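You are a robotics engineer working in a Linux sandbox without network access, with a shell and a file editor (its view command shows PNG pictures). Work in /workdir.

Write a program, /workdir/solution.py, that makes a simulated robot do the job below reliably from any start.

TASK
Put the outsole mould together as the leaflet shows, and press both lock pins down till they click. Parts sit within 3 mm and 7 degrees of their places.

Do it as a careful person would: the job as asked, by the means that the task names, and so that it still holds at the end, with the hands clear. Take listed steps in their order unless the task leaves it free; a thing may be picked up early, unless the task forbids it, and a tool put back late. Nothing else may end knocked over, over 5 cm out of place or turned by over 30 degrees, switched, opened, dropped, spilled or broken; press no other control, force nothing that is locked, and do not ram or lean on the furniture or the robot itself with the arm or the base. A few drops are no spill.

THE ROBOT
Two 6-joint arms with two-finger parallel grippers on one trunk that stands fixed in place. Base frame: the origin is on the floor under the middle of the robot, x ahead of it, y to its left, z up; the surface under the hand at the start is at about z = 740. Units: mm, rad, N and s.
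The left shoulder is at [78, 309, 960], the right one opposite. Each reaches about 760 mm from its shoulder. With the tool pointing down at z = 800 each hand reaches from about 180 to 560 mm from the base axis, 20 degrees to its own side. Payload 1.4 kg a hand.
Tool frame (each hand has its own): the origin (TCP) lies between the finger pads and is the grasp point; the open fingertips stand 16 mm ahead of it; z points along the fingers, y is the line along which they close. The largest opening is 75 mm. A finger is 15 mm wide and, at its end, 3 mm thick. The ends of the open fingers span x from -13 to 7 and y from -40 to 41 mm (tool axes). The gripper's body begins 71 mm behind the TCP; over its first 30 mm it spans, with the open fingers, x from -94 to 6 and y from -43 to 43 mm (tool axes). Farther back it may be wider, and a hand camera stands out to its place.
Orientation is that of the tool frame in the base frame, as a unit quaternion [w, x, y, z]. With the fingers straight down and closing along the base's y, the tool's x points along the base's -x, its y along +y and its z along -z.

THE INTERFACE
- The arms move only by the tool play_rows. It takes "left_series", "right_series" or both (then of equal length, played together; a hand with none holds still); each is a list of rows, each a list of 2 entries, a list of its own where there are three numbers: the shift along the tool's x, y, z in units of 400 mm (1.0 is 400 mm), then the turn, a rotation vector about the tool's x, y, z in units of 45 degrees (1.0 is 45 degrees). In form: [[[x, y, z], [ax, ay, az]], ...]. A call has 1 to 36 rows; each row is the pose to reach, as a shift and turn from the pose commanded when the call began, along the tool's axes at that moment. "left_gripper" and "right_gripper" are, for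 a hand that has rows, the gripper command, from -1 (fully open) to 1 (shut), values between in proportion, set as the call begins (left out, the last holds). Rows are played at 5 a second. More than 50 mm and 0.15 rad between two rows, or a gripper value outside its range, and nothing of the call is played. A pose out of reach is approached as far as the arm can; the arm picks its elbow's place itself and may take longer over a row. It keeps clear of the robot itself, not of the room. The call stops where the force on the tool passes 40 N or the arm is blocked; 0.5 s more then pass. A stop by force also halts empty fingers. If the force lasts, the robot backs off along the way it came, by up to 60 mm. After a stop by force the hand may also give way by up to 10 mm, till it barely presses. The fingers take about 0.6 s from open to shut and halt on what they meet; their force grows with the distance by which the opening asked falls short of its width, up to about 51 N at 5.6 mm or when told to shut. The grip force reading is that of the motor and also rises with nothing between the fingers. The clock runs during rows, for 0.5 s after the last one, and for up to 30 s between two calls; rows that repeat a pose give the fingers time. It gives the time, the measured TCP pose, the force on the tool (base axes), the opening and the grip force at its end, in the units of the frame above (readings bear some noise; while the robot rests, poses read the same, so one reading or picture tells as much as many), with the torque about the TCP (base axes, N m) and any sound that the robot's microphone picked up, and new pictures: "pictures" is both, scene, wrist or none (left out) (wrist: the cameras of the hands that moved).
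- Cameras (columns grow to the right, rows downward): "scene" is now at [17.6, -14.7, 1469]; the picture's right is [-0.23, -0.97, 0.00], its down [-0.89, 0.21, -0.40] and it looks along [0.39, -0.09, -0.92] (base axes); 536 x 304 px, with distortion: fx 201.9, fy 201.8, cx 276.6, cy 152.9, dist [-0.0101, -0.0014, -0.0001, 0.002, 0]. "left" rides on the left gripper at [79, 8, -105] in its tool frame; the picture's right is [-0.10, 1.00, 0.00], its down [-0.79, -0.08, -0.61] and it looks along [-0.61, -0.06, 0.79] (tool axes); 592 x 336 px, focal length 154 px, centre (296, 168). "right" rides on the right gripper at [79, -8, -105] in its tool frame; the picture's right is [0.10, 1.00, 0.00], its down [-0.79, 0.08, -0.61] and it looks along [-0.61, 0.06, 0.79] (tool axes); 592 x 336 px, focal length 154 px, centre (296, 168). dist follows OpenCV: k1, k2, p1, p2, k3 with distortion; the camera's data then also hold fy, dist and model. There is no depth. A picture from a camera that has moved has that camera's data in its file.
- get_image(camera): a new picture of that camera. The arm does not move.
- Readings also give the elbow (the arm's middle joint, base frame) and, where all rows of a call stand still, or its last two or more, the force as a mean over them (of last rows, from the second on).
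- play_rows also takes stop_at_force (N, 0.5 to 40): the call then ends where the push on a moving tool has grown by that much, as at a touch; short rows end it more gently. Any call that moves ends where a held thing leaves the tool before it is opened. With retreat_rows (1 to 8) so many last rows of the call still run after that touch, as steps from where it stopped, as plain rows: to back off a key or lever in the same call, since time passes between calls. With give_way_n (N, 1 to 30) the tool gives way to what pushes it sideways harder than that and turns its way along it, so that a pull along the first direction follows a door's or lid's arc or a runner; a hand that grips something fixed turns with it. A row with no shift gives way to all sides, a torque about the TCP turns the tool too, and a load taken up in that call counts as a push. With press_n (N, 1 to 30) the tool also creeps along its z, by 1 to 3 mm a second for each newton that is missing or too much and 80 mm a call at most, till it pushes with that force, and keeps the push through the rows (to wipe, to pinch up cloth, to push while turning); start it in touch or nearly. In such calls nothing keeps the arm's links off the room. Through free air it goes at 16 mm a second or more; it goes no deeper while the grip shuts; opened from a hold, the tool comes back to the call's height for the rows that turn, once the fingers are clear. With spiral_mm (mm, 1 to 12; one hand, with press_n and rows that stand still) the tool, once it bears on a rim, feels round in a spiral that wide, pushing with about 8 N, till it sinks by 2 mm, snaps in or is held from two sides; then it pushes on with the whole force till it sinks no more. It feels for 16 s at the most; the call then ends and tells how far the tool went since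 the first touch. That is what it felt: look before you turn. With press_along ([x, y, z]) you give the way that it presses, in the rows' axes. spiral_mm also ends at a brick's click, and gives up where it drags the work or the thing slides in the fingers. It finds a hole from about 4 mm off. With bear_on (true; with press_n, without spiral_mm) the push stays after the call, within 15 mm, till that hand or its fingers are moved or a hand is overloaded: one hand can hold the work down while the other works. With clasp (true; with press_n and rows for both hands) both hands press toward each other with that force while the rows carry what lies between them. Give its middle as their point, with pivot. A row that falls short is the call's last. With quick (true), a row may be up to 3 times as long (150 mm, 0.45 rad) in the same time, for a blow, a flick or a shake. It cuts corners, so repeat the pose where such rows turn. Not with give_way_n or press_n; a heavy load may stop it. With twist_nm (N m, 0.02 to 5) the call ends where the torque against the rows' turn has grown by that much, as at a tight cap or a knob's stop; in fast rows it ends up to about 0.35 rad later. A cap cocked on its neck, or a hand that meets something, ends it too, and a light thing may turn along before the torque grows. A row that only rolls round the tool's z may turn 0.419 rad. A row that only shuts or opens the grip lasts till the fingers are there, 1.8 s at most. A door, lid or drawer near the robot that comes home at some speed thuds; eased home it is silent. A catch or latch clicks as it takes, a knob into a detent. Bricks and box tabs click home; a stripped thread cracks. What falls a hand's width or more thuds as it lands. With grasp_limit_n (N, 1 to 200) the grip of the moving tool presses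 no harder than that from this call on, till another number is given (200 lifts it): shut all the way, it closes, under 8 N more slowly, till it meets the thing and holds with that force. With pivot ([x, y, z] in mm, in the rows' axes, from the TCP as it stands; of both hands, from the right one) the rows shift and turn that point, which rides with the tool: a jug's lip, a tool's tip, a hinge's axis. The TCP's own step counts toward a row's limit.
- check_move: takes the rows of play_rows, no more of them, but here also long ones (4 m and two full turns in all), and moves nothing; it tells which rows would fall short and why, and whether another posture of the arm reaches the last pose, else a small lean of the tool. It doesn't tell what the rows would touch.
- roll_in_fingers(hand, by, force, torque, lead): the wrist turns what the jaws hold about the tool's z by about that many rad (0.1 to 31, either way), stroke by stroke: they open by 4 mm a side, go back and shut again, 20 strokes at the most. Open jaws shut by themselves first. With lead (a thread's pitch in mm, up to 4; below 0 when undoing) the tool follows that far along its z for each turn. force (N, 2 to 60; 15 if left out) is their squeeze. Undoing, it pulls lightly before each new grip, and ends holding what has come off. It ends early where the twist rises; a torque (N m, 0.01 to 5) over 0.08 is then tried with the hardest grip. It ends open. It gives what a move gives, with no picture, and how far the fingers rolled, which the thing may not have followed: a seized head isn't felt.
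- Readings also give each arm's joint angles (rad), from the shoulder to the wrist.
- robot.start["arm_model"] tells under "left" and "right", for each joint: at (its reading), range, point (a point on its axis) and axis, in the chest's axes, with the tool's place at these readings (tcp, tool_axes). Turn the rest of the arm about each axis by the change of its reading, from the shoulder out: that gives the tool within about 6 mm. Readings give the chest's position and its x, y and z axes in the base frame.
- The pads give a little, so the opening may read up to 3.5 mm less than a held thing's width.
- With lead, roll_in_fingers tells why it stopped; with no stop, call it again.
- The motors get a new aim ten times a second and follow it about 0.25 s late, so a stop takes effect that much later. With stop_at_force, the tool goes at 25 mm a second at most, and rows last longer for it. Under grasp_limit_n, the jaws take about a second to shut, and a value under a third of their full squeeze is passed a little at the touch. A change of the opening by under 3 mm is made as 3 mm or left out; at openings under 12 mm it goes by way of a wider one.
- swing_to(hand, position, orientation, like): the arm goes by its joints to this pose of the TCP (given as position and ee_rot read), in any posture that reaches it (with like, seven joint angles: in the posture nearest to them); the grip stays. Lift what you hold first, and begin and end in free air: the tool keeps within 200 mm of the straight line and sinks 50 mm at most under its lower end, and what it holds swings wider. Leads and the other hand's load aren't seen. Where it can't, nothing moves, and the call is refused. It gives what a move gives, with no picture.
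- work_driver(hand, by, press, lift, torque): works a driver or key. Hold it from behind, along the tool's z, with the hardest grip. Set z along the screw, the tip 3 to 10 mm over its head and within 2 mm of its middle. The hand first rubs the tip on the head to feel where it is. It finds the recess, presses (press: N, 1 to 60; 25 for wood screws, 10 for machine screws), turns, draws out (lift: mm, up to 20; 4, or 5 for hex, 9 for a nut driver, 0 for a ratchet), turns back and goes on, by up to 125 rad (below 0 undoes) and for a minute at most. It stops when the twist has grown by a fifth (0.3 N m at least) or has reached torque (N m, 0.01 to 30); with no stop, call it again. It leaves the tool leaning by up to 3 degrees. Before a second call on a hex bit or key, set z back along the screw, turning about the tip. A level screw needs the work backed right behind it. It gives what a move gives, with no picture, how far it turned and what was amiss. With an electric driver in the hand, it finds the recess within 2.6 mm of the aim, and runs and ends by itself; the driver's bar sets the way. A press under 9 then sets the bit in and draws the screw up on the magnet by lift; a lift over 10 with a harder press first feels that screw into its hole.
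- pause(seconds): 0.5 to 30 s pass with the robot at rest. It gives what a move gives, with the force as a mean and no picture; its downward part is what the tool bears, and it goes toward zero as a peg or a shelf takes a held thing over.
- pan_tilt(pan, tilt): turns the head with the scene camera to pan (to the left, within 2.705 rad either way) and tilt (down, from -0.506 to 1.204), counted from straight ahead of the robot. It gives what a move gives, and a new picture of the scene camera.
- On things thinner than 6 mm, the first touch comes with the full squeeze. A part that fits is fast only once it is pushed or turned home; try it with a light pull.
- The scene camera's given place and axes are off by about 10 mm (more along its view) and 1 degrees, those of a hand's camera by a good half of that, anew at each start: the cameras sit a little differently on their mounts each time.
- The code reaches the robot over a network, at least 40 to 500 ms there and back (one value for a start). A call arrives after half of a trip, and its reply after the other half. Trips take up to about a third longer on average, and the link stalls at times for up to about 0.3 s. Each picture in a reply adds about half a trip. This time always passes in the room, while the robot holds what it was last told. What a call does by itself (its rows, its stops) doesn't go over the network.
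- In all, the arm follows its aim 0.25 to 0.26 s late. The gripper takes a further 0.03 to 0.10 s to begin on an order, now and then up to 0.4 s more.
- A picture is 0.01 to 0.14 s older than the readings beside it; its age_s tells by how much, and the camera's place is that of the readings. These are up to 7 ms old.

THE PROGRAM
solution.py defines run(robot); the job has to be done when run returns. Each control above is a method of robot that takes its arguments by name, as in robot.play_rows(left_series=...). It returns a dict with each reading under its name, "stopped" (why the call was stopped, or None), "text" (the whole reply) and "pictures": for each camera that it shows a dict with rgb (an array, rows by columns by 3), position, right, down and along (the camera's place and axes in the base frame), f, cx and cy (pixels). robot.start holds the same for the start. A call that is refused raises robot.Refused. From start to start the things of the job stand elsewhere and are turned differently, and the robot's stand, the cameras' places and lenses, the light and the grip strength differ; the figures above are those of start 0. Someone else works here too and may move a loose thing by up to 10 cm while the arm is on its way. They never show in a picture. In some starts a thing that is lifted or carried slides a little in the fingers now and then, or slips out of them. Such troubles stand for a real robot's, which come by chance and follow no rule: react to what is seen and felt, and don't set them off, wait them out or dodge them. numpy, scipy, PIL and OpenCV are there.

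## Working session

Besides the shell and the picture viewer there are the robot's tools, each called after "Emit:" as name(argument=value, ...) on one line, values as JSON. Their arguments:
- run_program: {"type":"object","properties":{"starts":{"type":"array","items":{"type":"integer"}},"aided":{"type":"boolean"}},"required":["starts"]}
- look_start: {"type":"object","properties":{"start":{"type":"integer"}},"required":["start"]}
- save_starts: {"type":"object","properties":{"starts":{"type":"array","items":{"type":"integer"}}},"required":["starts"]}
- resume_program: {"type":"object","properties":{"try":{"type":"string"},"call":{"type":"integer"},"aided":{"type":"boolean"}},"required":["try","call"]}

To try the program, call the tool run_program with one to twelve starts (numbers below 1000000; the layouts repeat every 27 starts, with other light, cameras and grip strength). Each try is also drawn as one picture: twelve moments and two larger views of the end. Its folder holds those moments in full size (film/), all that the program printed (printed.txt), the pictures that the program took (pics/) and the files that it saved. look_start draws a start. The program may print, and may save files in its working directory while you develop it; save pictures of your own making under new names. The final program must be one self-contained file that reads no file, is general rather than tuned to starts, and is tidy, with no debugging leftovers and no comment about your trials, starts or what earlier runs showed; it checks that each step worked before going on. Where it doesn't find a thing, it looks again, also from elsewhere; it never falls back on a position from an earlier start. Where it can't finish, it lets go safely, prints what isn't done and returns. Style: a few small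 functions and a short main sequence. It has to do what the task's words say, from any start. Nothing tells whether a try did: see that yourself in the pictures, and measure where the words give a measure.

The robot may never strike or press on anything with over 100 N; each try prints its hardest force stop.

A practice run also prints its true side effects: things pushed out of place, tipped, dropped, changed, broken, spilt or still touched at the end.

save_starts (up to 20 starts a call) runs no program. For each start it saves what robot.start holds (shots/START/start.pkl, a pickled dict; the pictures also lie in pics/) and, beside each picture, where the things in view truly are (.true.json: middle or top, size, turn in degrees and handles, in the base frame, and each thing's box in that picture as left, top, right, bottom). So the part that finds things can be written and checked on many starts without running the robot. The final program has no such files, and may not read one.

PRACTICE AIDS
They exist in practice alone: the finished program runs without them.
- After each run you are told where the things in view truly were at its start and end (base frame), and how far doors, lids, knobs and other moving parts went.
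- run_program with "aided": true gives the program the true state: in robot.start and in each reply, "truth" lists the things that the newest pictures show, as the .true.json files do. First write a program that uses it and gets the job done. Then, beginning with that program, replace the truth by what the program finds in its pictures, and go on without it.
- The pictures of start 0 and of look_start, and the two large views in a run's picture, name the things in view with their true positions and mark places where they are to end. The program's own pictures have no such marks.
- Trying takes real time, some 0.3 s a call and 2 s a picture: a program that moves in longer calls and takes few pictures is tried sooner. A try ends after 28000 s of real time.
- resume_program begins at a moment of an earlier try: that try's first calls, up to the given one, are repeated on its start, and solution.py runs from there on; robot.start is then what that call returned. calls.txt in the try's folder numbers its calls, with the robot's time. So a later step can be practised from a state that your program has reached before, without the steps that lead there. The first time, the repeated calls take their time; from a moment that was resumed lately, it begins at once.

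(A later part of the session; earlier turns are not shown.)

```bash
cd /workdir; cat src/10_geometry.py src/20_shapes.py
```

```text
"""Assembles the outsole mould as its leaflet shows and presses both lock pins home.

All places are in the mould's frame: the origin lies on the table under the middle of the base,
x runs from heel to toe, y away from the robot and z up. Units are mm and rad.

The hand cameras are the only measure of place. Known shapes are fitted to the edges in every
picture, and one Kalman filter keeps both the parts' poses and the errors of each arm.
"""
import collections
import contextlib
import functools
import itertools
import math

import cv2
import numpy as np
from scipy.interpolate import CubicSpline
from scipy.spatial.transform import Rotation

DEG = math.pi / 180
UP = np.array([0.0, 0.0, 1.0])
norm = np.linalg.norm


class Trouble(Exception):
    """A step did not work."""


# ---------------------------------------------------------------- geometry

def rot_x(a):
    c, s = math.cos(a), math.sin(a)
    return np.array([[1, 0, 0], [0, c, -s], [0, s, c]])


def rot_y(a):
    c, s = math.cos(a), math.sin(a)
    return np.array([[c, 0, s], [0, 1, 0], [-s, 0, c]])


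def rot_z(a):
    c, s = math.cos(a), math.sin(a)
    return np.array([[c, -s, 0], [s, c, 0], [0, 0, 1]])


def rotation(vector):
    return cv2.Rodrigues(np.array(vector, float))[0]


def rotation_vector(matrix):
    return Rotation.from_matrix(matrix).as_rotvec()


def pose(place=(0, 0, 0), axes=np.eye(3)):
    matrix = np.eye(4)
    matrix[:3, :3], matrix[:3, 3] = axes, place
    return matrix


def inverse(matrix):
    return pose(-matrix[:3, :3].T @ matrix[:3, 3], matrix[:3, :3].T)


def moved(matrix, points):
    return np.asarray(points) @ matrix[:3, :3].T + matrix[:3, 3]


def nudged(matrix, twist):
    """The pose shifted by twist[:3] and turned about its own origin by twist[3:]."""
    return pose(matrix[:3, 3] + twist[:3], rotation(twist[3:]) @ matrix[:3, :3])


def twist_between(start, end):
    return np.r_[end[:3, 3] - start[:3, 3], rotation_vector(end[:3, :3] @ start[:3, :3].T)]


def carried_twist(frame, other):
    """The matrix that gives the twist of another frame which rides on the first."""
    matrix = np.eye(6)
    matrix[:3, 3:] = np.cross(np.eye(3), other[:3, 3] - frame[:3, 3]).T
    return matrix


def raised(matrix, height):
    return pose(UP * height) @ matrix


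def heading(matrix, axis=0):
    return math.atan2(matrix[1, axis], matrix[0, axis])


def wrapped(angle):
    return (angle + math.pi) % (2 * math.pi) - math.pi


def unit(vectors):
    return vectors / np.maximum(norm(vectors, axis=-1, keepdims=True), 1e-9)


def hand_axes(yaw, pitch):
    """Fingers down, closing level, and leaning by pitch towards the heading yaw."""
    return rot_z(yaw) @ rot_y(-pitch) @ np.diag([-1.0, 1.0, -1.0])


# ---------------------------------------------------------------- arm kinematics

JOINTS = [(rot_z, 2, (20, 0, 0)), (rot_y, 1, (0, 0, 264)), (rot_y, 1, (245, 0, 60)),
          (rot_y, 1, (74, 0, 0)), (rot_z, 2, (35.3, 0, 0)), (rot_x, 0, (131, 0, -44))]
FLANGE = rot_y(90 * DEG)
JOINT_LOW = np.array([-1.5, -0.3, -1.15, -1.535, -1.535, -2.059])
JOINT_HIGH = np.array([1.5, 2.059, 1.483, 1.535, 1.535, 2.059])


def chain(angles):
    """The tool's pose from the shoulder, and each joint's axis and a point on it."""
    place, axes, pivots, spindles = np.zeros(3), np.eye(3), [], []
    for angle, (turn, axis, link) in zip(angles, JOINTS):
        pivots.append(place)
        spindles.append(axes[:, axis])
        axes = axes @ turn(angle)
        place = place + axes @ link
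    return pose(place, axes @ FLANGE), np.array(spindles), np.array(pivots)


def jacobian(angles):
    tool, spindles, pivots = chain(angles)
    return np.vstack([np.cross(spindles, tool[:3, 3] - pivots).T, spindles.T])


def joint_angles(tools):
    """The joint angles for tool poses given from the shoulder; the arm is stretched if they are too far."""
    x, y, up = np.moveaxis(tools[..., :3, 3] - tools[..., :3, :3] @ (44, 0, 166.3), -1, 0)
    swing, axes = np.arctan2(y, x), tools[..., :3, :3] @ FLANGE.T
    cos, sin = np.cos(swing)[..., None], np.sin(swing)[..., None]
    ahead, across = cos * axes[..., 0, :] + sin * axes[..., 1, :], cos * axes[..., 1, :] - sin * axes[..., 0, :]
    dip = np.arctan2(-axes[..., 2, 0], ahead[..., 0])
    out, up = np.hypot(x, y) - 20 - 74 * np.cos(dip), up + 74 * np.sin(dip)
    forearm = math.hypot(245, 60)
    cosine = (out ** 2 + up ** 2 - 264 ** 2 - forearm ** 2) / (2 * 264 * forearm)
    bend = np.arccos(np.clip(cosine, -1, 1))
    shoulder = np.arctan2(out, up) - np.arctan2(forearm * np.sin(bend), 264 + forearm * cosine)
    elbow = bend - math.atan2(245, 60)
    return np.stack([swing, shoulder, elbow, dip - shoulder - elbow, np.arcsin(np.clip(across[..., 0], -1, 1)),
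                     np.arctan2(-across[..., 2], across[..., 1])], -1)


def gravity_torques(angles):
    """Roughly what the arm's own weight asks of each joint, in N m."""
    tool, spindles, pivots = chain(angles)
    centres = np.vstack([(pivots[1:4] + pivots[2:5]) / 2, pivots[4], moved(tool, (-35, 0, -90))])
    weights = np.array([14.4, 9.6, 4.6, 3.9, 7.8])[:, None] * -UP / 1000
    return np.array([0] + [np.cross(centres[j - 1:] - pivots[j], weights[j - 1:]).sum(0) @ spindles[j]
                           for j in range(1, 6)])


# ---------------------------------------------------------------- shapes

def circle(radius, x=0.0, y=0.0):
    angles = np.linspace(0, 2 * math.pi, int(12 + 1.5 * radius), endpoint=False)
    radius /= math.cos(angles[1] / 2)
    return np.c_[x + radius * np.cos(angles), y + radius * np.sin(angles)]


def rectangle(length, width, x=0.0, y=0.0):
    return np.array([[-1, -1], [1, -1], [1, 1], [-1, 1]]) * (length / 2, width / 2) + (x, y)


def subdivided(outline, step):
    ends = np.roll(outline, -1, 0)
    return np.vstack([np.linspace(a, b, int(norm(b - a) / step) + 1, endpoint=False)
                      for a, b in zip(outline, ends)])


class Prism:
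    """An upright slab: a counter-clockwise outline with holes, between two heights.

    tone names its colour, and shows tells whether its whole silhouette or only its top stands out.
    """

    def __init__(self, outline, bottom, top, tone, holes=(), shows='silhouette'):
        self.outline = subdivided(outline, 5)
        self.holes = [subdivided(hole[::-1], 5) for hole in holes]
        self.bottom, self.top, self.tone, self.shows = bottom, top, tone, shows
        self.corner = outline.min(0) - 4
        solid = np.zeros(np.ceil((outline.max(0) + 4 - self.corner) * 4).astype(int)[::-1], np.uint8)
        loops = [np.round((loop - self.corner) * 64).astype(np.int32) for loop in [outline, *holes]]
        cv2.fillPoly(solid, loops, 1, shift=4)
        self.volume = solid.sum() / 16 * (top - bottom)
        self.field = (cv2.distanceTransform(1 - solid, cv2.DIST_L2, 5)
                      - cv2.distanceTransform(solid, cv2.DIST_L2, 5)) / 4

    def distance(self, points):
        """How far the points lie outside the slab; below zero inside it."""
        cells = (points[..., :2] - self.corner) * 4
        inside = np.clip(cells, 0, np.array(self.field.shape[::-1]) - 1)
        column, row = np.moveaxis(np.round(inside).astype(int), -1, 0)
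        beside = self.field[row, column] + norm(cells - inside, axis=-1) / 4
        over = np.maximum(points[..., 2] - self.top, self.bottom - points[..., 2])
        return np.where(np.minimum(beside, over) > 0, np.hypot(beside, over), np.maximum(beside, over))

    def hides(self, points, eye):
        """Which of the points this slab hides from the eye."""
        rays = eye - points
        low = np.r_[self.outline.min(0), self.bottom]
        high = np.r_[self.outline.max(0), self.top]
        crossings = (np.array([low, high])[:, None] - points) / np.where(np.abs(rays) < 1e-6, 1e-6, rays)
        enter, leave = np.maximum(crossings.min(0).max(1), 0), np.minimum(crossings.max(0).min(1), 1)
        hidden = enter < leave
        steps = np.linspace(enter[hidden], leave[hidden], 14)[1:-1, :, None]
        hidden[hidden] = (self.distance(points[hidden] + steps * rays[hidden]) < -0.7).any(0)
        return hidden

    def edges(self, eye):
        """Points on the edges that the eye may see, with each edge's direction and outer side."""
        found = []
        for loop in [self.outline] + self.holes * int(eye[2] > self.top):
            ends = np.roll(loop, -1, 0)
            middles, along = (loop + ends) / 2, np.c_[unit(ends - loop), np.zeros(len(loop))]
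            outward = np.cross(along, UP)
            facing = ((eye[:2] - middles) * outward[:, :2]).sum(1) > 0
            top = np.hstack([middles, np.full((len(loop), 1), self.top), along, outward])
            if loop is not self.outline:
                found.append(np.c_[top, np.ones(len(top))])
                continue
            if self.shows == 'top':
                rim = top[np.full(len(top), eye[2] > self.top)]
            else:
                top[:, 8] = 1
                bottom = np.hstack([middles, np.full((len(loop), 1), self.bottom), along, outward - UP])
                corners = np.flatnonzero(facing != np.roll(facing, 1))
                sides = [[*loop[k], z, *UP, *(outward[k] + outward[k - 1])] for k in corners
                         for z in np.arange(self.bottom + 1.5, self.top - 1, 3)]
                rim = np.vstack([top[facing != (eye[2] > self.top)], bottom[facing != (eye[2] < self.bottom)],
                                 np.reshape(sides, (-1, 9))])
            found.append(np.c_[rim, np.zeros(len(rim))])
        return np.vstack(found)


def corner_points(prisms):
    return np.vstack([np.c_[prism.outline, np.full(len(prism.outline), z)]
                      for prism in prisms for z in (prism.bottom, prism.top)])


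SOLE = np.array([
    (-75.8, 0), (-74.5, -7.5), (-70, -14.7), (-61.7, -20), (-50, -22.2), (-35, -21.8), (-20, -21.2),
    (-5, -22.3), (10, -25.8), (25, -29.7), (38, -30.8), (50, -30), (60, -27), (70, -19), (74.7, -10.8),
    (75.8, -3.3), (74.7, 4), (70, 13), (60, 22), (50, 27), (40, 29.5), (30, 30.3), (18.3, 29.7),
    (5, 27.3), (-10, 24.3), (-25, 23), (-35, 22.4), (-45, 22.6), (-55, 21.8), (-63.3, 18.8), (-70, 14.2),
    (-74.2, 7.5)])


def sole(grown):
    """The pocket's outline, grown by a margin."""
    loop = np.vstack([SOLE, SOLE[0]])
    lengths = np.r_[0, np.cumsum(norm(np.diff(loop, axis=0), axis=1))]
    curve = CubicSpline(lengths, loop, bc_type='periodic')
    steps = np.linspace(0, lengths[-1], 110, endpoint=False)
    return curve(steps) + grown * unit(curve(steps, 1))[:, ::-1] * (1, -1)


def cut(outline, start, end):
    """The part of an outline between two values of x."""
    for limit, side in ((start, 1), (end, -1)):
        kept = []
        for a, b in zip(outline, np.roll(outline, -1, 0)):
            if side * (a[0] - limit) >= 0:
                kept.append(a)
            if (a[0] - limit) * (b[0] - limit) < 0:
                kept.append(a + (b - a) * (limit - a[0]) / (b[0] - a[0]))
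        outline = np.array(kept)
    return outline


def eared_sole():
    """The outline of frame and lid: the sole with an ear for the pins at each end."""
    rim, ear = sole(7.4), 12.6
    angles = np.linspace(-90, 90, 11) * DEG
    tip = np.c_[120 + ear * np.cos(angles), ear * np.sin(angles)]
    near = cut(rim[:, ::-1], -99, -ear)[:, ::-1]
    far = cut(rim[:, ::-1], ear, 99)[:, ::-1]
    near, far = np.roll(near, -near[:, 0].argmin(), 0), np.roll(far, -far[:, 0].argmax(), 0)
    return np.vstack([near, tip, far, -tip])


BASE_TOP, POCKET_FLOOR, LID_TOP, RACK_TOP = 28, 23, 58, 34
GUIDE_X, LOCK_X, STAMP_X, BUSH_X, VENT_X = 94.8, 119.9, -10.8, -36.5, (-66.8, 58)
PLATE_X = {'heel': (-75, -30.2), 'arch': (-29.3, 7.3), 'ball': (8.2, 41.6), 'toe': (42.5, 75)}
RACK_SEATS = {'vent': (-129, -95), 'bush': (-55,), 'guide pin': (79, 119)}


def plate(name, holes=()):
    outline = cut(sole(-0.9), *PLATE_X[name])
    return Prism(outline - (np.mean(PLATE_X[name]), 0), 0, 14, 'green', holes)


PIN_HOLES = [circle(radius, side * x) for radius, x in ((5, GUIDE_X), (4, LOCK_X)) for side in (-1, 1)]
LID_HOLES = [circle(5.3, BUSH_X)] + [circle(3.6, x) for x in VENT_X]
SHAPES = {
    'base': [Prism(rectangle(300, 120), POCKET_FLOOR, BASE_TOP, 'pale', PIN_HOLES + [sole(0)], 'top'),
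             Prism(rectangle(300, 120), 0, POCKET_FLOOR, None, PIN_HOLES + [circle(6.3, STAMP_X)])],
    'stamp': [Prism(circle(5.6), 0, 21, 'yellow')],
    'heel': [plate('heel'), Prism(circle(2.4), 16, 24, None), Prism(circle(5), 14, 16, None)],
    'arch': [plate('arch', [circle(6.8)])],
    'ball': [plate('ball')],
    'toe': [plate('toe')],
    'filler': [Prism(circle(12), 0, 10, 'brown', [circle(3.2)])],
    'frame': [Prism(eared_sole(), 0, 22, 'pale', PIN_HOLES + [sole(0)], 'top')],
    'lid': [Prism(eared_sole(), 0, 8, 'pale', PIN_HOLES + LID_HOLES, 'top'),
            Prism(rectangle(36, 12.5, 4.2), 8, 30, 'dark')],
    'rack': [Prism(rectangle(300, 36), 0, RACK_TOP, 'brown', [circle(4, -9), circle(4, 37)])],
    'leaflet foot': [Prism(rectangle(425, 16, y=8), 0, 0.1, 'paper', shows='top')],
    'leaflet': [Prism(rectangle(430, 290, y=145), -150, 0, None)],
    'robot': [Prism(rectangle(40, 1100, x=148), 0, 1000, None)],
    'next workplace': [Prism(rectangle(200, 600), 0, 45, None)],
    'guide pin': [Prism(circle(4.9), 0, 55, 'steel')],
    'vent': [Prism(circle(6.5), 7, 19.5, 'copper'), Prism(circle(3.1), 0.5, 7, 'copper')],
    'bush': [Prism(circle(12), 7, 25.5, 'yellow'), Prism(circle(4.8), 0.5, 7, 'yellow')],
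    'lock pin': [Prism(circle(10), 45, 60, 'red'), Prism(circle(3.4), 2, 45, 'steel')],
}
SHAPES['stocked rack'] = SHAPES['rack'] + [Prism(circle(12, *RACK_SEATS['bush']), RACK_TOP, RACK_TOP + 18.5, 'yellow')]
ROUND = ('stamp', 'filler', 'guide pin', 'vent', 'bush', 'lock pin')


def rests(name):
    """The ways in which a part may lie on the table, with its most telling prism over the origin."""
    prisms = SHAPES[name]
    radius = prisms[0].outline[0, 0]
    lying = pose((-(prisms[0].bottom + prisms[0].top) / 2, 0, radius), rot_y(90 * DEG))
    return [pose()] * (name not in ('lock pin',)) + [lying] * (name in ROUND and name != 'filler')
```

```bash
cd /workdir; cat src/30_vision.py src/40_filter.py
```

```text
# ---------------------------------------------------------------- pictures

FINGER_RIDGE = np.array([(6.9, 3.05, 14), (7, 7.4, -11), (7.3, 23.7, -50)])
FINGER_BACK = np.array([(-12.8, 0.92, 13), (-42.6, 0.92, -34)])
FINGER_END = np.array([(6.9, 0.9, 16.1), (6.9, 1.8, 16.1)])
FINGER_OUTLINE = np.array([*FINGER_END, *FINGER_RIDGE, (9, 24, -72), (-55, 0, -56), *FINGER_BACK[::-1]])
BODY_FRONT = np.array([(7, -52, -56), (7, 52, -56), (25, 62, -95), (25, -62, -95)])
BODY = np.array(list(itertools.product((-94, 25), (-52, 52), (-62, -160))))
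GREYS = ('pale', 'paper', 'steel')


def finger_points(points, width, side):
    return (np.asarray(points, float) + (0, width / 2, 0)) * (1, side, 1)


def ramp(values, low, high):
    return np.clip((values - low) / (high - low), 0, 1).astype(np.float32)


def sampled(image, pixels):
    pixels = np.float32(pixels)
    return cv2.remap(image, pixels[..., 0], pixels[..., 1], cv2.INTER_CUBIC, borderMode=cv2.BORDER_REPLICATE)


def hidden(points, eye, things):
    """Which of the points one of the things hides from the eye."""
    covered, rays = np.zeros(len(points), bool), unit(points - eye)
    for thing in things:
        back = inverse(thing.where())
        near = norm(np.cross(rays, moved(thing.where(), thing.middle) - eye), axis=1) < norm(thing.extent)
        for prism in thing.prisms if near.any() else ():
            covered[near] |= prism.hides(moved(back, points[near]), moved(back, eye))
    return covered


class View:
    """A picture from a hand's camera, with its colours judged against the table's."""

    def __init__(self, arm, picture):
        self.arm, self.focal = arm, picture['f']
        self.centre = np.array([picture['cx'], picture['cy']]) - 0.5
        self.rgb = cv2.GaussianBlur(np.float32(picture['rgb']), (0, 0), 0.6)
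        self.size = np.array(self.rgb.shape[1::-1])
        self.place()
        logs = np.log(self.rgb + 6)
        colour = np.dstack([logs[..., 0] - logs[..., 1], logs[..., 1] - logs[..., 2], logs[..., 1]])
        warm, yellow, light = np.moveaxis(colour - self.table_colour(colour), -1, 0)
        lit = ramp(light, -2.0, -1.4)
        self.tones = {
            'green': ramp(-warm, 0.15, 0.45),
            'pale': ramp(-yellow - warm, 0.08, 0.25) * ramp(warm, -0.4, -0.25) * lit,
            'paper': ramp(-yellow - warm, 0.04, 0.12) * ramp(light, -0.5, -0.25),
            'steel': ramp(-yellow - warm, 0, 0.2) * ramp(warm, -0.4, -0.25),
            'yellow': ramp(yellow, 0.15, 0.5) * ramp(yellow - warm, 0, 0.25),
            'brown': ramp(warm + yellow, 0.08, 0.24) * ramp(warm, 0.03, 0.1) * ramp(yellow - warm, -0.6, -0.3) * lit,
            'copper': ramp(warm, 0.25, 0.45),
            'red': ramp(warm - yellow, 0.4, 0.9),
            'dark': 1 - ramp(light, -1.3, -0.6)}

    def place(self):
        """Takes over the filter's present idea of the camera's pose."""
        self.tool, self.mount = self.arm.tool(), self.arm.mount()
        self.camera = self.tool @ self.mount
        mask = np.zeros(self.size[::-1], np.uint8)
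        for arm in (self.arm, self.arm.other):
            fingers = [finger_points(FINGER_OUTLINE, arm.width, side) for side in (-1, 1)]
            for part in fingers + [BODY_FRONT if arm is self.arm else BODY]:
                corners = moved(arm.tool(), part)
                if arm is self.arm:
                    cv2.fillPoly(mask, [np.int32(np.round(self.pixels(corners)))], 1)
                elif moved(inverse(self.camera), corners)[:, 2].min() > 20:
                    cv2.fillPoly(mask, [cv2.convexHull(np.int32(np.round(self.pixels(corners))))], 1)
        self.open = cv2.dilate(mask, np.ones((5, 5), np.uint8)) == 0

    def table_colour(self, colour):
        """The commonest colour where the table should be; its hue is kept from picture to picture."""
        rows, columns = np.mgrid[4:self.size[1]:6, 4:self.size[0]:6]
        spots = self.on_level(np.dstack([columns, rows]), 0)
        seen = colour[rows, columns][self.open[rows, columns] & (np.abs(spots[..., 0] + 80) < 450)
                                     & (np.abs(spots[..., 1] + 40) < 190)]
        hue = self.arm.table_hue
        if hue is None:
            hue = np.median(seen[seen[:, 2] > np.percentile(seen[:, 2], 40), :2], 0)
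        alike = seen[norm(seen[:, :2] - hue, axis=1) < 0.08]
        if len(alike) > 150:
            self.arm.table_hue = np.median(alike[:, :2], 0)
            self.arm.table_light = np.percentile(alike[:, 2], 65)
        return np.float32([*self.arm.table_hue, self.arm.table_light])

    def pixels(self, points):
        local = moved(inverse(self.camera), points)
        return local[..., :2] / np.maximum(local[..., 2:], 1) * self.focal + self.centre

    def on_level(self, pixels, height):
        """Where the rays through the pixels meet the level plane at this height."""
        rays = np.concatenate([(pixels - self.centre) / self.focal, np.ones_like(pixels[..., :1])], -1)
        rays = rays @ self.camera[:3, :3].T
        return self.camera[:3, 3] + rays * (height - self.camera[2, 3]) / np.minimum(rays[..., 2:], -0.01)

    def inside(self, pixels):
        return ((pixels > 3) & (pixels < self.size - 4)).all(-1)

    def shows(self, points):
        """Which points lie in the picture and are not behind the gripper."""
        pixels = self.pixels(points)
        shown = self.inside(pixels)
        shown[shown] = self.open[tuple(np.int32(np.round(pixels[shown])).T[::-1])]
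        return shown

    def edge_offsets(self, pixels, normals, tone, spread):
        """How far along each normal the likeliest edge lies, and how clear it is (0 to 1).

        tone is the colour expected on the inner side, or None for an edge of any colours.
        """
        reach = min(2.5 * spread.max() + 1, 16)
        steps = np.arange(-reach - 2, reach + 2.01, 0.5)
        lines = pixels[:, None] + normals[:, None] * steps[:, None]
        colours = sampled(self.rgb, lines)
        rise = norm(colours[:, 2:] - colours[:, :-2], axis=2)
        level = (norm(colours[:, :-6], axis=2) + norm(colours[:, 6:], axis=2)) / 2 + 30
        before, here, after = rise[:, 1:-3], rise[:, 2:-2], rise[:, 3:-1]
        clear = ramp(here / level, 0.02, 0.16 if tone in ('', 'pale', 'paper', 'dark') else 0.07) * (here >= before) * (here > after)
        if tone not in ('', 'steel'):
            tones = sampled(self.tones[tone], lines)
            clear = clear * ramp(tones[:, :-6] - tones[:, 6:], -0.05 if tone in GREYS else 0.05, 0.3)
        steps = steps[3:-3]
        best = (clear * np.sqrt(here) * np.exp(-0.5 * (steps / spread[:, None]) ** 2)).argmax(1)
        before, here, after, clear = (a[np.arange(len(best)), best] for a in (before, here, after, clear))
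        fine = 0.25 * (before - after) / np.minimum(before - 2 * here + after, -1e-6)
        return steps[best] + np.clip(fine, -0.5, 0.5), clear * (np.abs(steps[best]) < 2.5 * spread + 1)

    def plan_view(self, tone, middle, radius, height, step, known):
        """A tone on a level square seen from above: 1 where it is, -1 where not, 0 where unseen or known."""
        marks = 2 * self.tones[tone] - 1
        for thing in known:
            corners = moved(thing.where(), thing.corners)
            corners = corners[moved(inverse(self.camera), corners)[:, 2] > 15]
            if len(corners) and (tone in GREYS or thing.prisms[0].tone not in GREYS):
                hull = cv2.convexHull(np.int32(np.round(self.pixels(corners))))
                cv2.fillPoly(marks, [hull], 0)
                cv2.polylines(marks, [hull], True, 0, 4)
        offsets = np.arange(-round(radius / step), round(radius / step) + 1) * step
        points = np.stack(np.broadcast_arrays(middle[0] + offsets, middle[1] + offsets[:, None], height), -1)
        plan = sampled(marks, self.pixels(points)) * self.shows(points)
        if radius < 150:
            plan[plan < 0] *= ~hidden(points[plan < 0], self.camera[:3, 3], known)
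        return plan

    def shadow(self, points, height):
        """Where the points appear in a plan view at this height."""
        eye = self.camera[:3, 3]
        return (eye + (points - eye) * (height - eye[2]) / np.minimum(points[:, 2:] - eye[2], -5))[:, :2]

    def stencil(self, prisms, where, spot, radius, step):
        """Weights that add up to 1 over a plan view about the spot in which just these prisms stand out."""
        side = 2 * round(radius / step) + 1
        mask = np.zeros((side, side), np.uint8)

        def cells(loop, z):
            flat = self.shadow(moved(where, np.c_[loop, np.full(len(loop), z)]), spot[2])
            return np.int32(np.round(((flat - spot[:2]) / step + side // 2) * 16))

        for prism in prisms:
            loops = [cells(prism.outline, prism.top)]
            if prism.shows == 'silhouette':
                loops = [cv2.convexHull(np.vstack(loops + [cells(prism.outline, prism.bottom)]))]
            elif prism.bottom == 0:
                loops += [cells(hole, prism.top) for hole in prism.holes]
            cv2.fillPoly(mask, loops, 1, shift=4)
        brush = cv2.getStructuringElement(cv2.MORPH_ELLIPSE, (7, 7))
        outer, inner = cv2.dilate(mask, brush) - mask, mask - cv2.erode(mask, brush, iterations=2)
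        return np.float32(inner / max(inner.sum(), 1) - outer / max(outer.sum(), 1)) / 2

    def search(self, name, guess, spot, radius, turns, known=(), more_views=()):
        """The best match for each turn of a guess about a spot, shifted within a radius; best first."""
        prisms = [prism for prism in SHAPES[name] if prism.tone]
        corners = moved(guess, corner_points(prisms))
        spot = np.array([*spot[:2], moved(guess, UP * prisms[0].top)[2]])
        margin = norm(self.shadow(corners, spot[2]) - spot[:2], axis=1).max() * 1.1 + 12
        step = 2.0 if margin > 120 else 1.0
        margin = round(min(margin, 250) / step) * step
        tones = {prism.tone: [like for like in prisms if like.tone == prism.tone] for prism in prisms}
        plans = [np.mean([view.plan_view(tone, spot, radius + margin, spot[2], step, known)
                          for view in (self, *more_views)], 0) for tone in tones]
        found = []
        for turn in turns:
            where = pose(spot, rot_z(turn)) @ pose(-spot) @ guess
            scores = sum(share * cv2.matchTemplate(plan, self.stencil(alike, where, spot, margin, step), cv2.TM_CCORR)
                         for share, alike, plan in zip((1,) if len(tones) == 1 else (0.7, 0.3), tones.values(), plans))
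            _, score, _, cell = cv2.minMaxLoc(scores)
            found.append((score, pose([*(np.array(cell) - len(scores) // 2) * step, 0]) @ where))
        return sorted(found, key=lambda match: -match[0])

    def blobs(self, tone, known):
        """Area and middle of the patches of a tone on the table that the known things do not explain."""
        plan = np.uint8(self.plan_view(tone, (0, 0), 500, 8, 2, known) > 0.1)
        _, _, stats, middles = cv2.connectedComponentsWithStats(plan)
        return [(4 * area, middle) for area, middle in zip(stats[1:, 4], 2 * middles[1:] - 500)
                if area > 10 and abs(middle[1]) < 275]


# ---------------------------------------------------------------- what is where

ARM_ERRORS = {
    'stand': np.array([100, 100, 2.5, 0.4 * DEG, 0.4 * DEG, 1 * DEG]),
    'offset': np.array([1.5, 2, 2, 2.5, 2.5, 2.5]) * DEG,
    'sag': np.array([0, 0.08, 0.15, 0.4, 0.4, 0.4]) * DEG,
    'play': np.array([0.05, 0.03, 0.03, 0.05, 0.05, 0.05]) * DEG,
    'lash': np.array([0, 0, 0, 0.08, 0.08, 0.08]) * DEG,
    'wobble': np.array([0.1, 0.08, 0.08, 0.15, 0.15, 0.15]) * DEG,
    'mount': np.array([6, 6, 8, 0.5 * DEG, 0.5 * DEG, 0.5 * DEG])}
USUAL_ERRORS = {
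    'sag': np.array([0, 0.02, 0.04, 0.35, 0.45, 0.3]) * DEG,
    'play': np.array([-0.15, -0.02, 0, -0.03, -0.04, -0.03]) * DEG,
    'lash': np.array([0, 0, 0, 0.09, 0.08, 0.08]) * DEG}
# How far the outline of a thing may be shifted and swollen in one picture (pixels), and its size be off (mm²).
OUTLINE_ERRORS = np.array([0.16, 0.16, 1.4, 70])
TABLE_HEIGHT = 740
ALUMINIUM = 2.65e-5  # N per mm³


def matched(misfits, clear):
    """How well each edge of a thing was found; its outline as a whole may have swollen or shrunk a little."""
    swelling = np.clip(misfits @ clear / (clear.sum() + 4), -0.8, 0.8)
    return clear * (np.abs(misfits - swelling) < 1)


class ArmModel:
    """Where an arm's tool and camera truly are, given its joint readings."""

    def __init__(self, name, reading):
        self.name, self.side = name, 1 if name == 'left' else -1
        self.shoulder = pose((60, 300 * self.side, 960))
        self.stand = pose((0, -520, -TABLE_HEIGHT), rot_z(90 * DEG)) @ self.shoulder
        self.errors = {key: np.zeros(6) + USUAL_ERRORS.get(key, 0) for key in ARM_ERRORS}
        self.table_hue = self.table_light = self.angles = self.load = self.other = None
        self.direction, self.travel = np.zeros(6), np.zeros(6)
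        self.read(reading)

    def read(self, reading):
        j, mirror = reading[self.name + '_joint angles'], -self.side
        angles = np.array([mirror * j[0], j[1], j[3] - 90 * DEG, j[4], mirror * (90 * DEG - j[5]), mirror * j[6]])
        if self.angles is not None:
            self.direction = np.clip(self.direction + (angles - self.angles) / (0.2 * DEG), -1, 1)
            self.travel += np.abs(angles - self.angles)
        self.angles, self.width = angles, reading[self.name + '_width']

    def causes(self, angles):
        """What each kind of joint error is proportional to."""
        load = gravity_torques(angles)
        return {'offset': 1, 'sag': load, 'play': self.direction, 'lash': np.tanh(load / 0.08), 'wobble': 1}

    def bias(self, angles):
        return sum(self.errors[key] * cause for key, cause in self.causes(angles).items())

    def root(self):
        return nudged(self.stand, self.errors['stand'])

    def tool(self, angles=None):
        angles = self.angles if angles is None else angles
        return self.root() @ chain(angles + self.bias(angles))[0]

    def mount(self):
        along, right = np.array([-0.609, -0.06 * self.side, 0.791]), np.array([-0.098 * self.side, 0.995, 0])
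        axes = Rotation.from_matrix(np.c_[right, np.cross(along, right), along]).as_matrix()
        return nudged(pose((79.3, 7.8 * self.side, -105.4), axes), self.errors['mount'])


class Thing:
    """A part on the table or in the mould; while it is held, its pose is counted from the tool."""

    def __init__(self, name, where):
        self.name, self.prisms, self.pose, self.holder = name, SHAPES[name], where, None
        self.corners = corner_points(self.prisms)
        self.middle = (self.corners.max(0) + self.corners.min(0)) / 2
        self.extent = self.corners.max(0) - self.middle
        self.weight = ALUMINIUM * sum(prism.volume for prism in self.prisms)

    def where(self):
        return self.holder.tool() @ self.pose if self.holder else self.pose


class World:
    """A Kalman filter over the arms' errors and the things' poses, fed with edges in pictures."""

    def __init__(self, arms):
        self.arms, self.things, self.slots, self.covariance = arms, [], {}, np.zeros((0, 0))
        for arm, other in zip(arms, arms[::-1]):
            arm.other = other
            for key, spread in ARM_ERRORS.items():
                self.doubt((arm, key), spread)
        self.base = self.add('base', pose(), np.zeros(6))

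    def doubt(self, key, spread, afresh=False):
        """Adds uncertainty to an entry of the filter, or starts the entry afresh."""
        if key not in self.slots:
            self.slots[key] = slice(len(self.covariance), len(self.covariance) + len(spread))
            self.covariance = np.pad(self.covariance, (0, len(spread)))
        slot = self.slots[key]
        if afresh:
            self.covariance[slot, :] = self.covariance[:, slot] = 0
        self.covariance[slot, slot] += np.diag(np.square(spread)) if np.ndim(spread) == 1 else spread @ spread.T

    def add(self, name, where, spread):
        self.things.append(Thing(name, where))
        self.doubt(self.things[-1], spread)
        return self.things[-1]

    def remove(self, thing):
        gone = self.slots.pop(thing)
        self.things.remove(thing)
        self.covariance = np.delete(np.delete(self.covariance, gone, 0), gone, 1)
        self.slots = {key: slice(6 * k, 6 * k + 6) for k, key in enumerate(self.slots)}

    def shift(self, change):
        for key, slot in self.slots.items():
            if isinstance(key, Thing):
                key.pose = nudged(key.pose, change[slot]) if change[slot].any() else key.pose
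            else:
                key[0].errors[key[1]] += change[slot]

    def age(self, arm):
        """Lets the arm's wobble drift by as much as its joints have moved."""
        kept = np.exp(-0.06 - arm.travel.sum() / 2 - arm.travel / (0.05, 0.4, 0.4, 0.4, 0.2, 0.2))
        slot = self.slots[arm, 'wobble']
        self.covariance[slot, :] *= kept[:, None]
        self.covariance[:, slot] *= kept
        arm.errors['wobble'] *= kept
        self.doubt((arm, 'wobble'), ARM_ERRORS['wobble'] * np.sqrt(1 - kept ** 2))
        arm.travel = np.zeros(6)

    def tool_rates(self, arm):
        """The tool's twist for each entry of the filter."""
        rates, root = np.zeros((6, len(self.covariance))), arm.root()
        joints = np.kron(np.eye(2), root[:3, :3]) @ jacobian(arm.angles + arm.bias(arm.angles))
        for key, cause in arm.causes(arm.angles).items():
            rates[:, self.slots[arm, key]] = joints * cause
        rates[:, self.slots[arm, 'stand']] = carried_twist(root, arm.tool())
        return rates

    def hand_over(self, thing, arm):
        """Counts a thing's pose from this arm's tool from now on, or from the mould if arm is None."""
        tool, where, slot = (arm or thing.holder).tool(), thing.where(), self.slots[thing]
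        rates = carried_twist(tool, where) @ self.tool_rates(arm or thing.holder)
        turn, change = np.kron(np.eye(2), tool[:3, :3]), np.eye(len(self.covariance))
        change[slot] = turn.T @ (change[slot] - rates) if arm else turn @ change[slot] + rates
        self.covariance = change @ self.covariance @ change.T
        (arm or thing.holder).load = thing if arm else None
        thing.holder, thing.pose = arm, inverse(tool) @ where if arm else where

    def visible_edges(self, view, thing):
        """Rows of point, direction and outer side for the thing's edges in view, and their tones.

        A plate's outline against another plate is left out, and at the pocket's rim its top edge stands in for it.
        """
        where, eye = thing.where(), view.camera[:3, 3]
        rows, tones = [], []
        for prism in thing.prisms:
            if prism.tone:
                edges = prism.edges(moved(inverse(where), eye))
                rows.append(edges[:, :9])
                tones += ['' if hole else prism.tone for hole in edges[:, 9]]
        rows, tones = np.vstack(rows).reshape(-1, 3, 3) @ where[:3, :3].T, np.array(tones, str)
        rows[:, 0] += where[:3, 3]
        seen = np.ones(len(rows), bool)
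        if thing.name in PLATE_X:
            sunk = self.base.prisms[0].distance(rows[:, 0]) < 2.5
            rows[sunk, 0] += thing.prisms[0].top * where[:3, 2]
            tones[sunk] = ''
            plates = [other for other in self.things if other is not thing and other.name in PLATE_X]
            seen = sunk | ~hidden(3 * rows[:, 0] - 2 * eye, eye, plates)
        seen &= view.shows(rows[:, 0])
        seen[seen] = ~hidden(rows[seen, 0], eye, self.things)
        return rows[seen], tones[seen]

    @staticmethod
    def finger_edges(view):
        rows = []
        for side in (-1, 1):
            for line, outward in ((FINGER_RIDGE, (0.3, side, 0.5)), (FINGER_BACK, (-1, -side, 0.5)),
                                  (FINGER_END, (1, 0, 1))):
                line = finger_points(line, view.arm.width, side)
                for a, b in zip(line, line[1:]):
                    count = int(norm(b - a) / 6) + 3
                    rows += [(a + (b - a) * (k + 0.5) / count, unit(b - a), outward) for k in range(count)]
        rows = np.array(rows) @ view.tool[:3, :3].T
        rows[:, 0] += view.tool[:3, 3]
        return rows, np.full(len(rows), 'dark')

    def edge_rates(self, view, thing, rows):
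        """Each edge's pixel, and how far it moves for each outline error and each entry of the filter."""
        points, along, outward = rows.transpose(1, 0, 2)
        arm, axes, rays = view.arm, view.camera[:3, :3], points - view.camera[:3, 3]
        planes = np.cross(along, rays)
        planes *= np.sign((planes * outward).sum(1))[:, None] / norm(planes @ axes[:, :2], axis=1)[:, None]
        pixels, normals = view.pixels(points), planes @ axes[:, :2]
        gain = planes * view.focal / (rays @ axes[:, 2:])

        def about(frame, axes=np.eye(4)):
            return np.hstack([gain, np.cross(points - frame[:3, 3], gain)]) @ np.kron(np.eye(2), axes[:3, :3])

        holder = thing.holder if thing else arm
        rates = np.zeros((len(points), len(self.covariance)))
        if holder is not arm:
            rates -= about(view.tool) @ self.tool_rates(arm)
            if holder:
                rates += about(holder.tool()) @ self.tool_rates(holder)
        if thing:
            rates[:, self.slots[thing]] += about(thing.where(), holder.tool() if holder else np.eye(4))
        rates[:, self.slots[arm, 'mount']] -= about(view.camera, view.tool)
        farther = (moved(thing.where(), thing.middle) - view.camera[:3, 3]) / thing.extent.max() ** 2 if thing else 0 * UP
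        return pixels, np.c_[normals, np.ones(len(points)), gain @ farther], rates

    def measure(self, view, thing, covariance, narrowing):
        """Looks for a thing's edges near their expected places; None stands for the fingers."""
        rows, tones = self.visible_edges(view, thing) if thing else self.finger_edges(view)
        pixels, normals, rates = self.edge_rates(view, thing, rows)
        spread = np.clip(np.sqrt(np.abs((rates @ covariance * rates).sum(1))) * narrowing, 0.9, 6)
        offsets, clear = np.zeros((2, len(rows)))
        for tone in set(tones):
            k = tones == tone
            offsets[k], clear[k] = view.edge_offsets(pixels[k], normals[k, :2], tone, spread[k])
        return rates, normals, offsets, clear, spread

    def observe(self, view, things, hint=None, least=-1):
        """Fits the things to the picture; gives the share of each one's edges that was found (-1: unseen).

        hint is an entry of the filter and a change to it from which the fit begins. The fit is taken
        back if the share of all edges is under least, and the second result tells whether it was kept.
        """
        prior, total = self.covariance, np.zeros(len(self.covariance))
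        if hint:
            total[self.slots[hint[0]]] = hint[1]
            self.shift(total)
            view.place()
        for narrowing in (1.3, 0.7, 0.35, 0.15, 0):
            measured = [self.measure(view, thing, prior, narrowing) for thing in things]
            step = np.zeros(len(prior))
            for round_ in range(3):
                weight, pull = np.zeros_like(prior), np.zeros(len(prior))
                for rates, normals, offsets, clear, spread in measured:
                    misfit = (offsets - rates @ step) / (spread * (1.5, 0.8, 0.6)[round_])
                    shares = clear / (1 + misfit ** 2) / spread * min(2, 120 / (len(clear) + 1))
                    both = np.c_[rates, normals, offsets]
                    sums = both.T @ (both * shares[:, None])
                    own = slice(len(prior), -1)
                    sums -= sums[:, own] @ np.linalg.solve(sums[own, own] + np.diag(OUTLINE_ERRORS ** -2.0), sums[own])
                    weight += sums[:len(prior), :len(prior)]
                    pull += sums[:len(prior), -1]
                posterior = np.linalg.solve(np.eye(len(prior)) + prior @ weight, prior)
                step = posterior @ (pull + weight @ total) - total
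            self.shift(step)
            total += step
            view.place()
        found = [matched(offsets - rates @ step, clear) for rates, _, offsets, clear, _ in measured]
        kept = sum(map(sum, found)) > least * sum(map(len, found))
        if kept:
            self.covariance = (posterior + posterior.T) / 2
        else:
            self.shift(-total)
            view.place()
        return [edges.mean() if len(edges) > 8 else -1 for edges in found], kept

    def find_fingers(self, view):
        """Learns how the camera sits on its mount from where the fingers stand in the picture."""
        rows, _ = self.finger_edges(view)
        normals = self.edge_rates(view, None, rows)[1][:, :2]
        shifts = np.mgrid[-18:19:2, -18:19:2, -22:23:2].reshape(3, -1).T
        pixels = view.pixels(rows[:, 0] - (shifts @ view.tool[:3, :3].T)[:, None])
        light = np.log(view.rgb[..., 1] + 10)
        contrast = np.clip(sampled(light, pixels + 2.5 * normals) - sampled(light, pixels - 2.5 * normals), -0.5, 0.5)
        hint = (view.arm, 'mount'), np.r_[shifts[contrast.sum(1).argmax()], 0, 0, 0]
        return self.observe(view, [None], hint)[0][0]

    def find_base(self, view):
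        """Ties the arm to the mould by the base in the picture; tells whether it was found."""
        found = view.search('base', pose(), (0, 0), 160, np.arange(-12, 13, 3) * DEG)[0][1]
        root = view.arm.root()
        hint = (view.arm, 'stand'), twist_between(root, inverse(found) @ root)
        return self.observe(view, [self.base], hint, least=0.55)[0][0] >= 0.55
```

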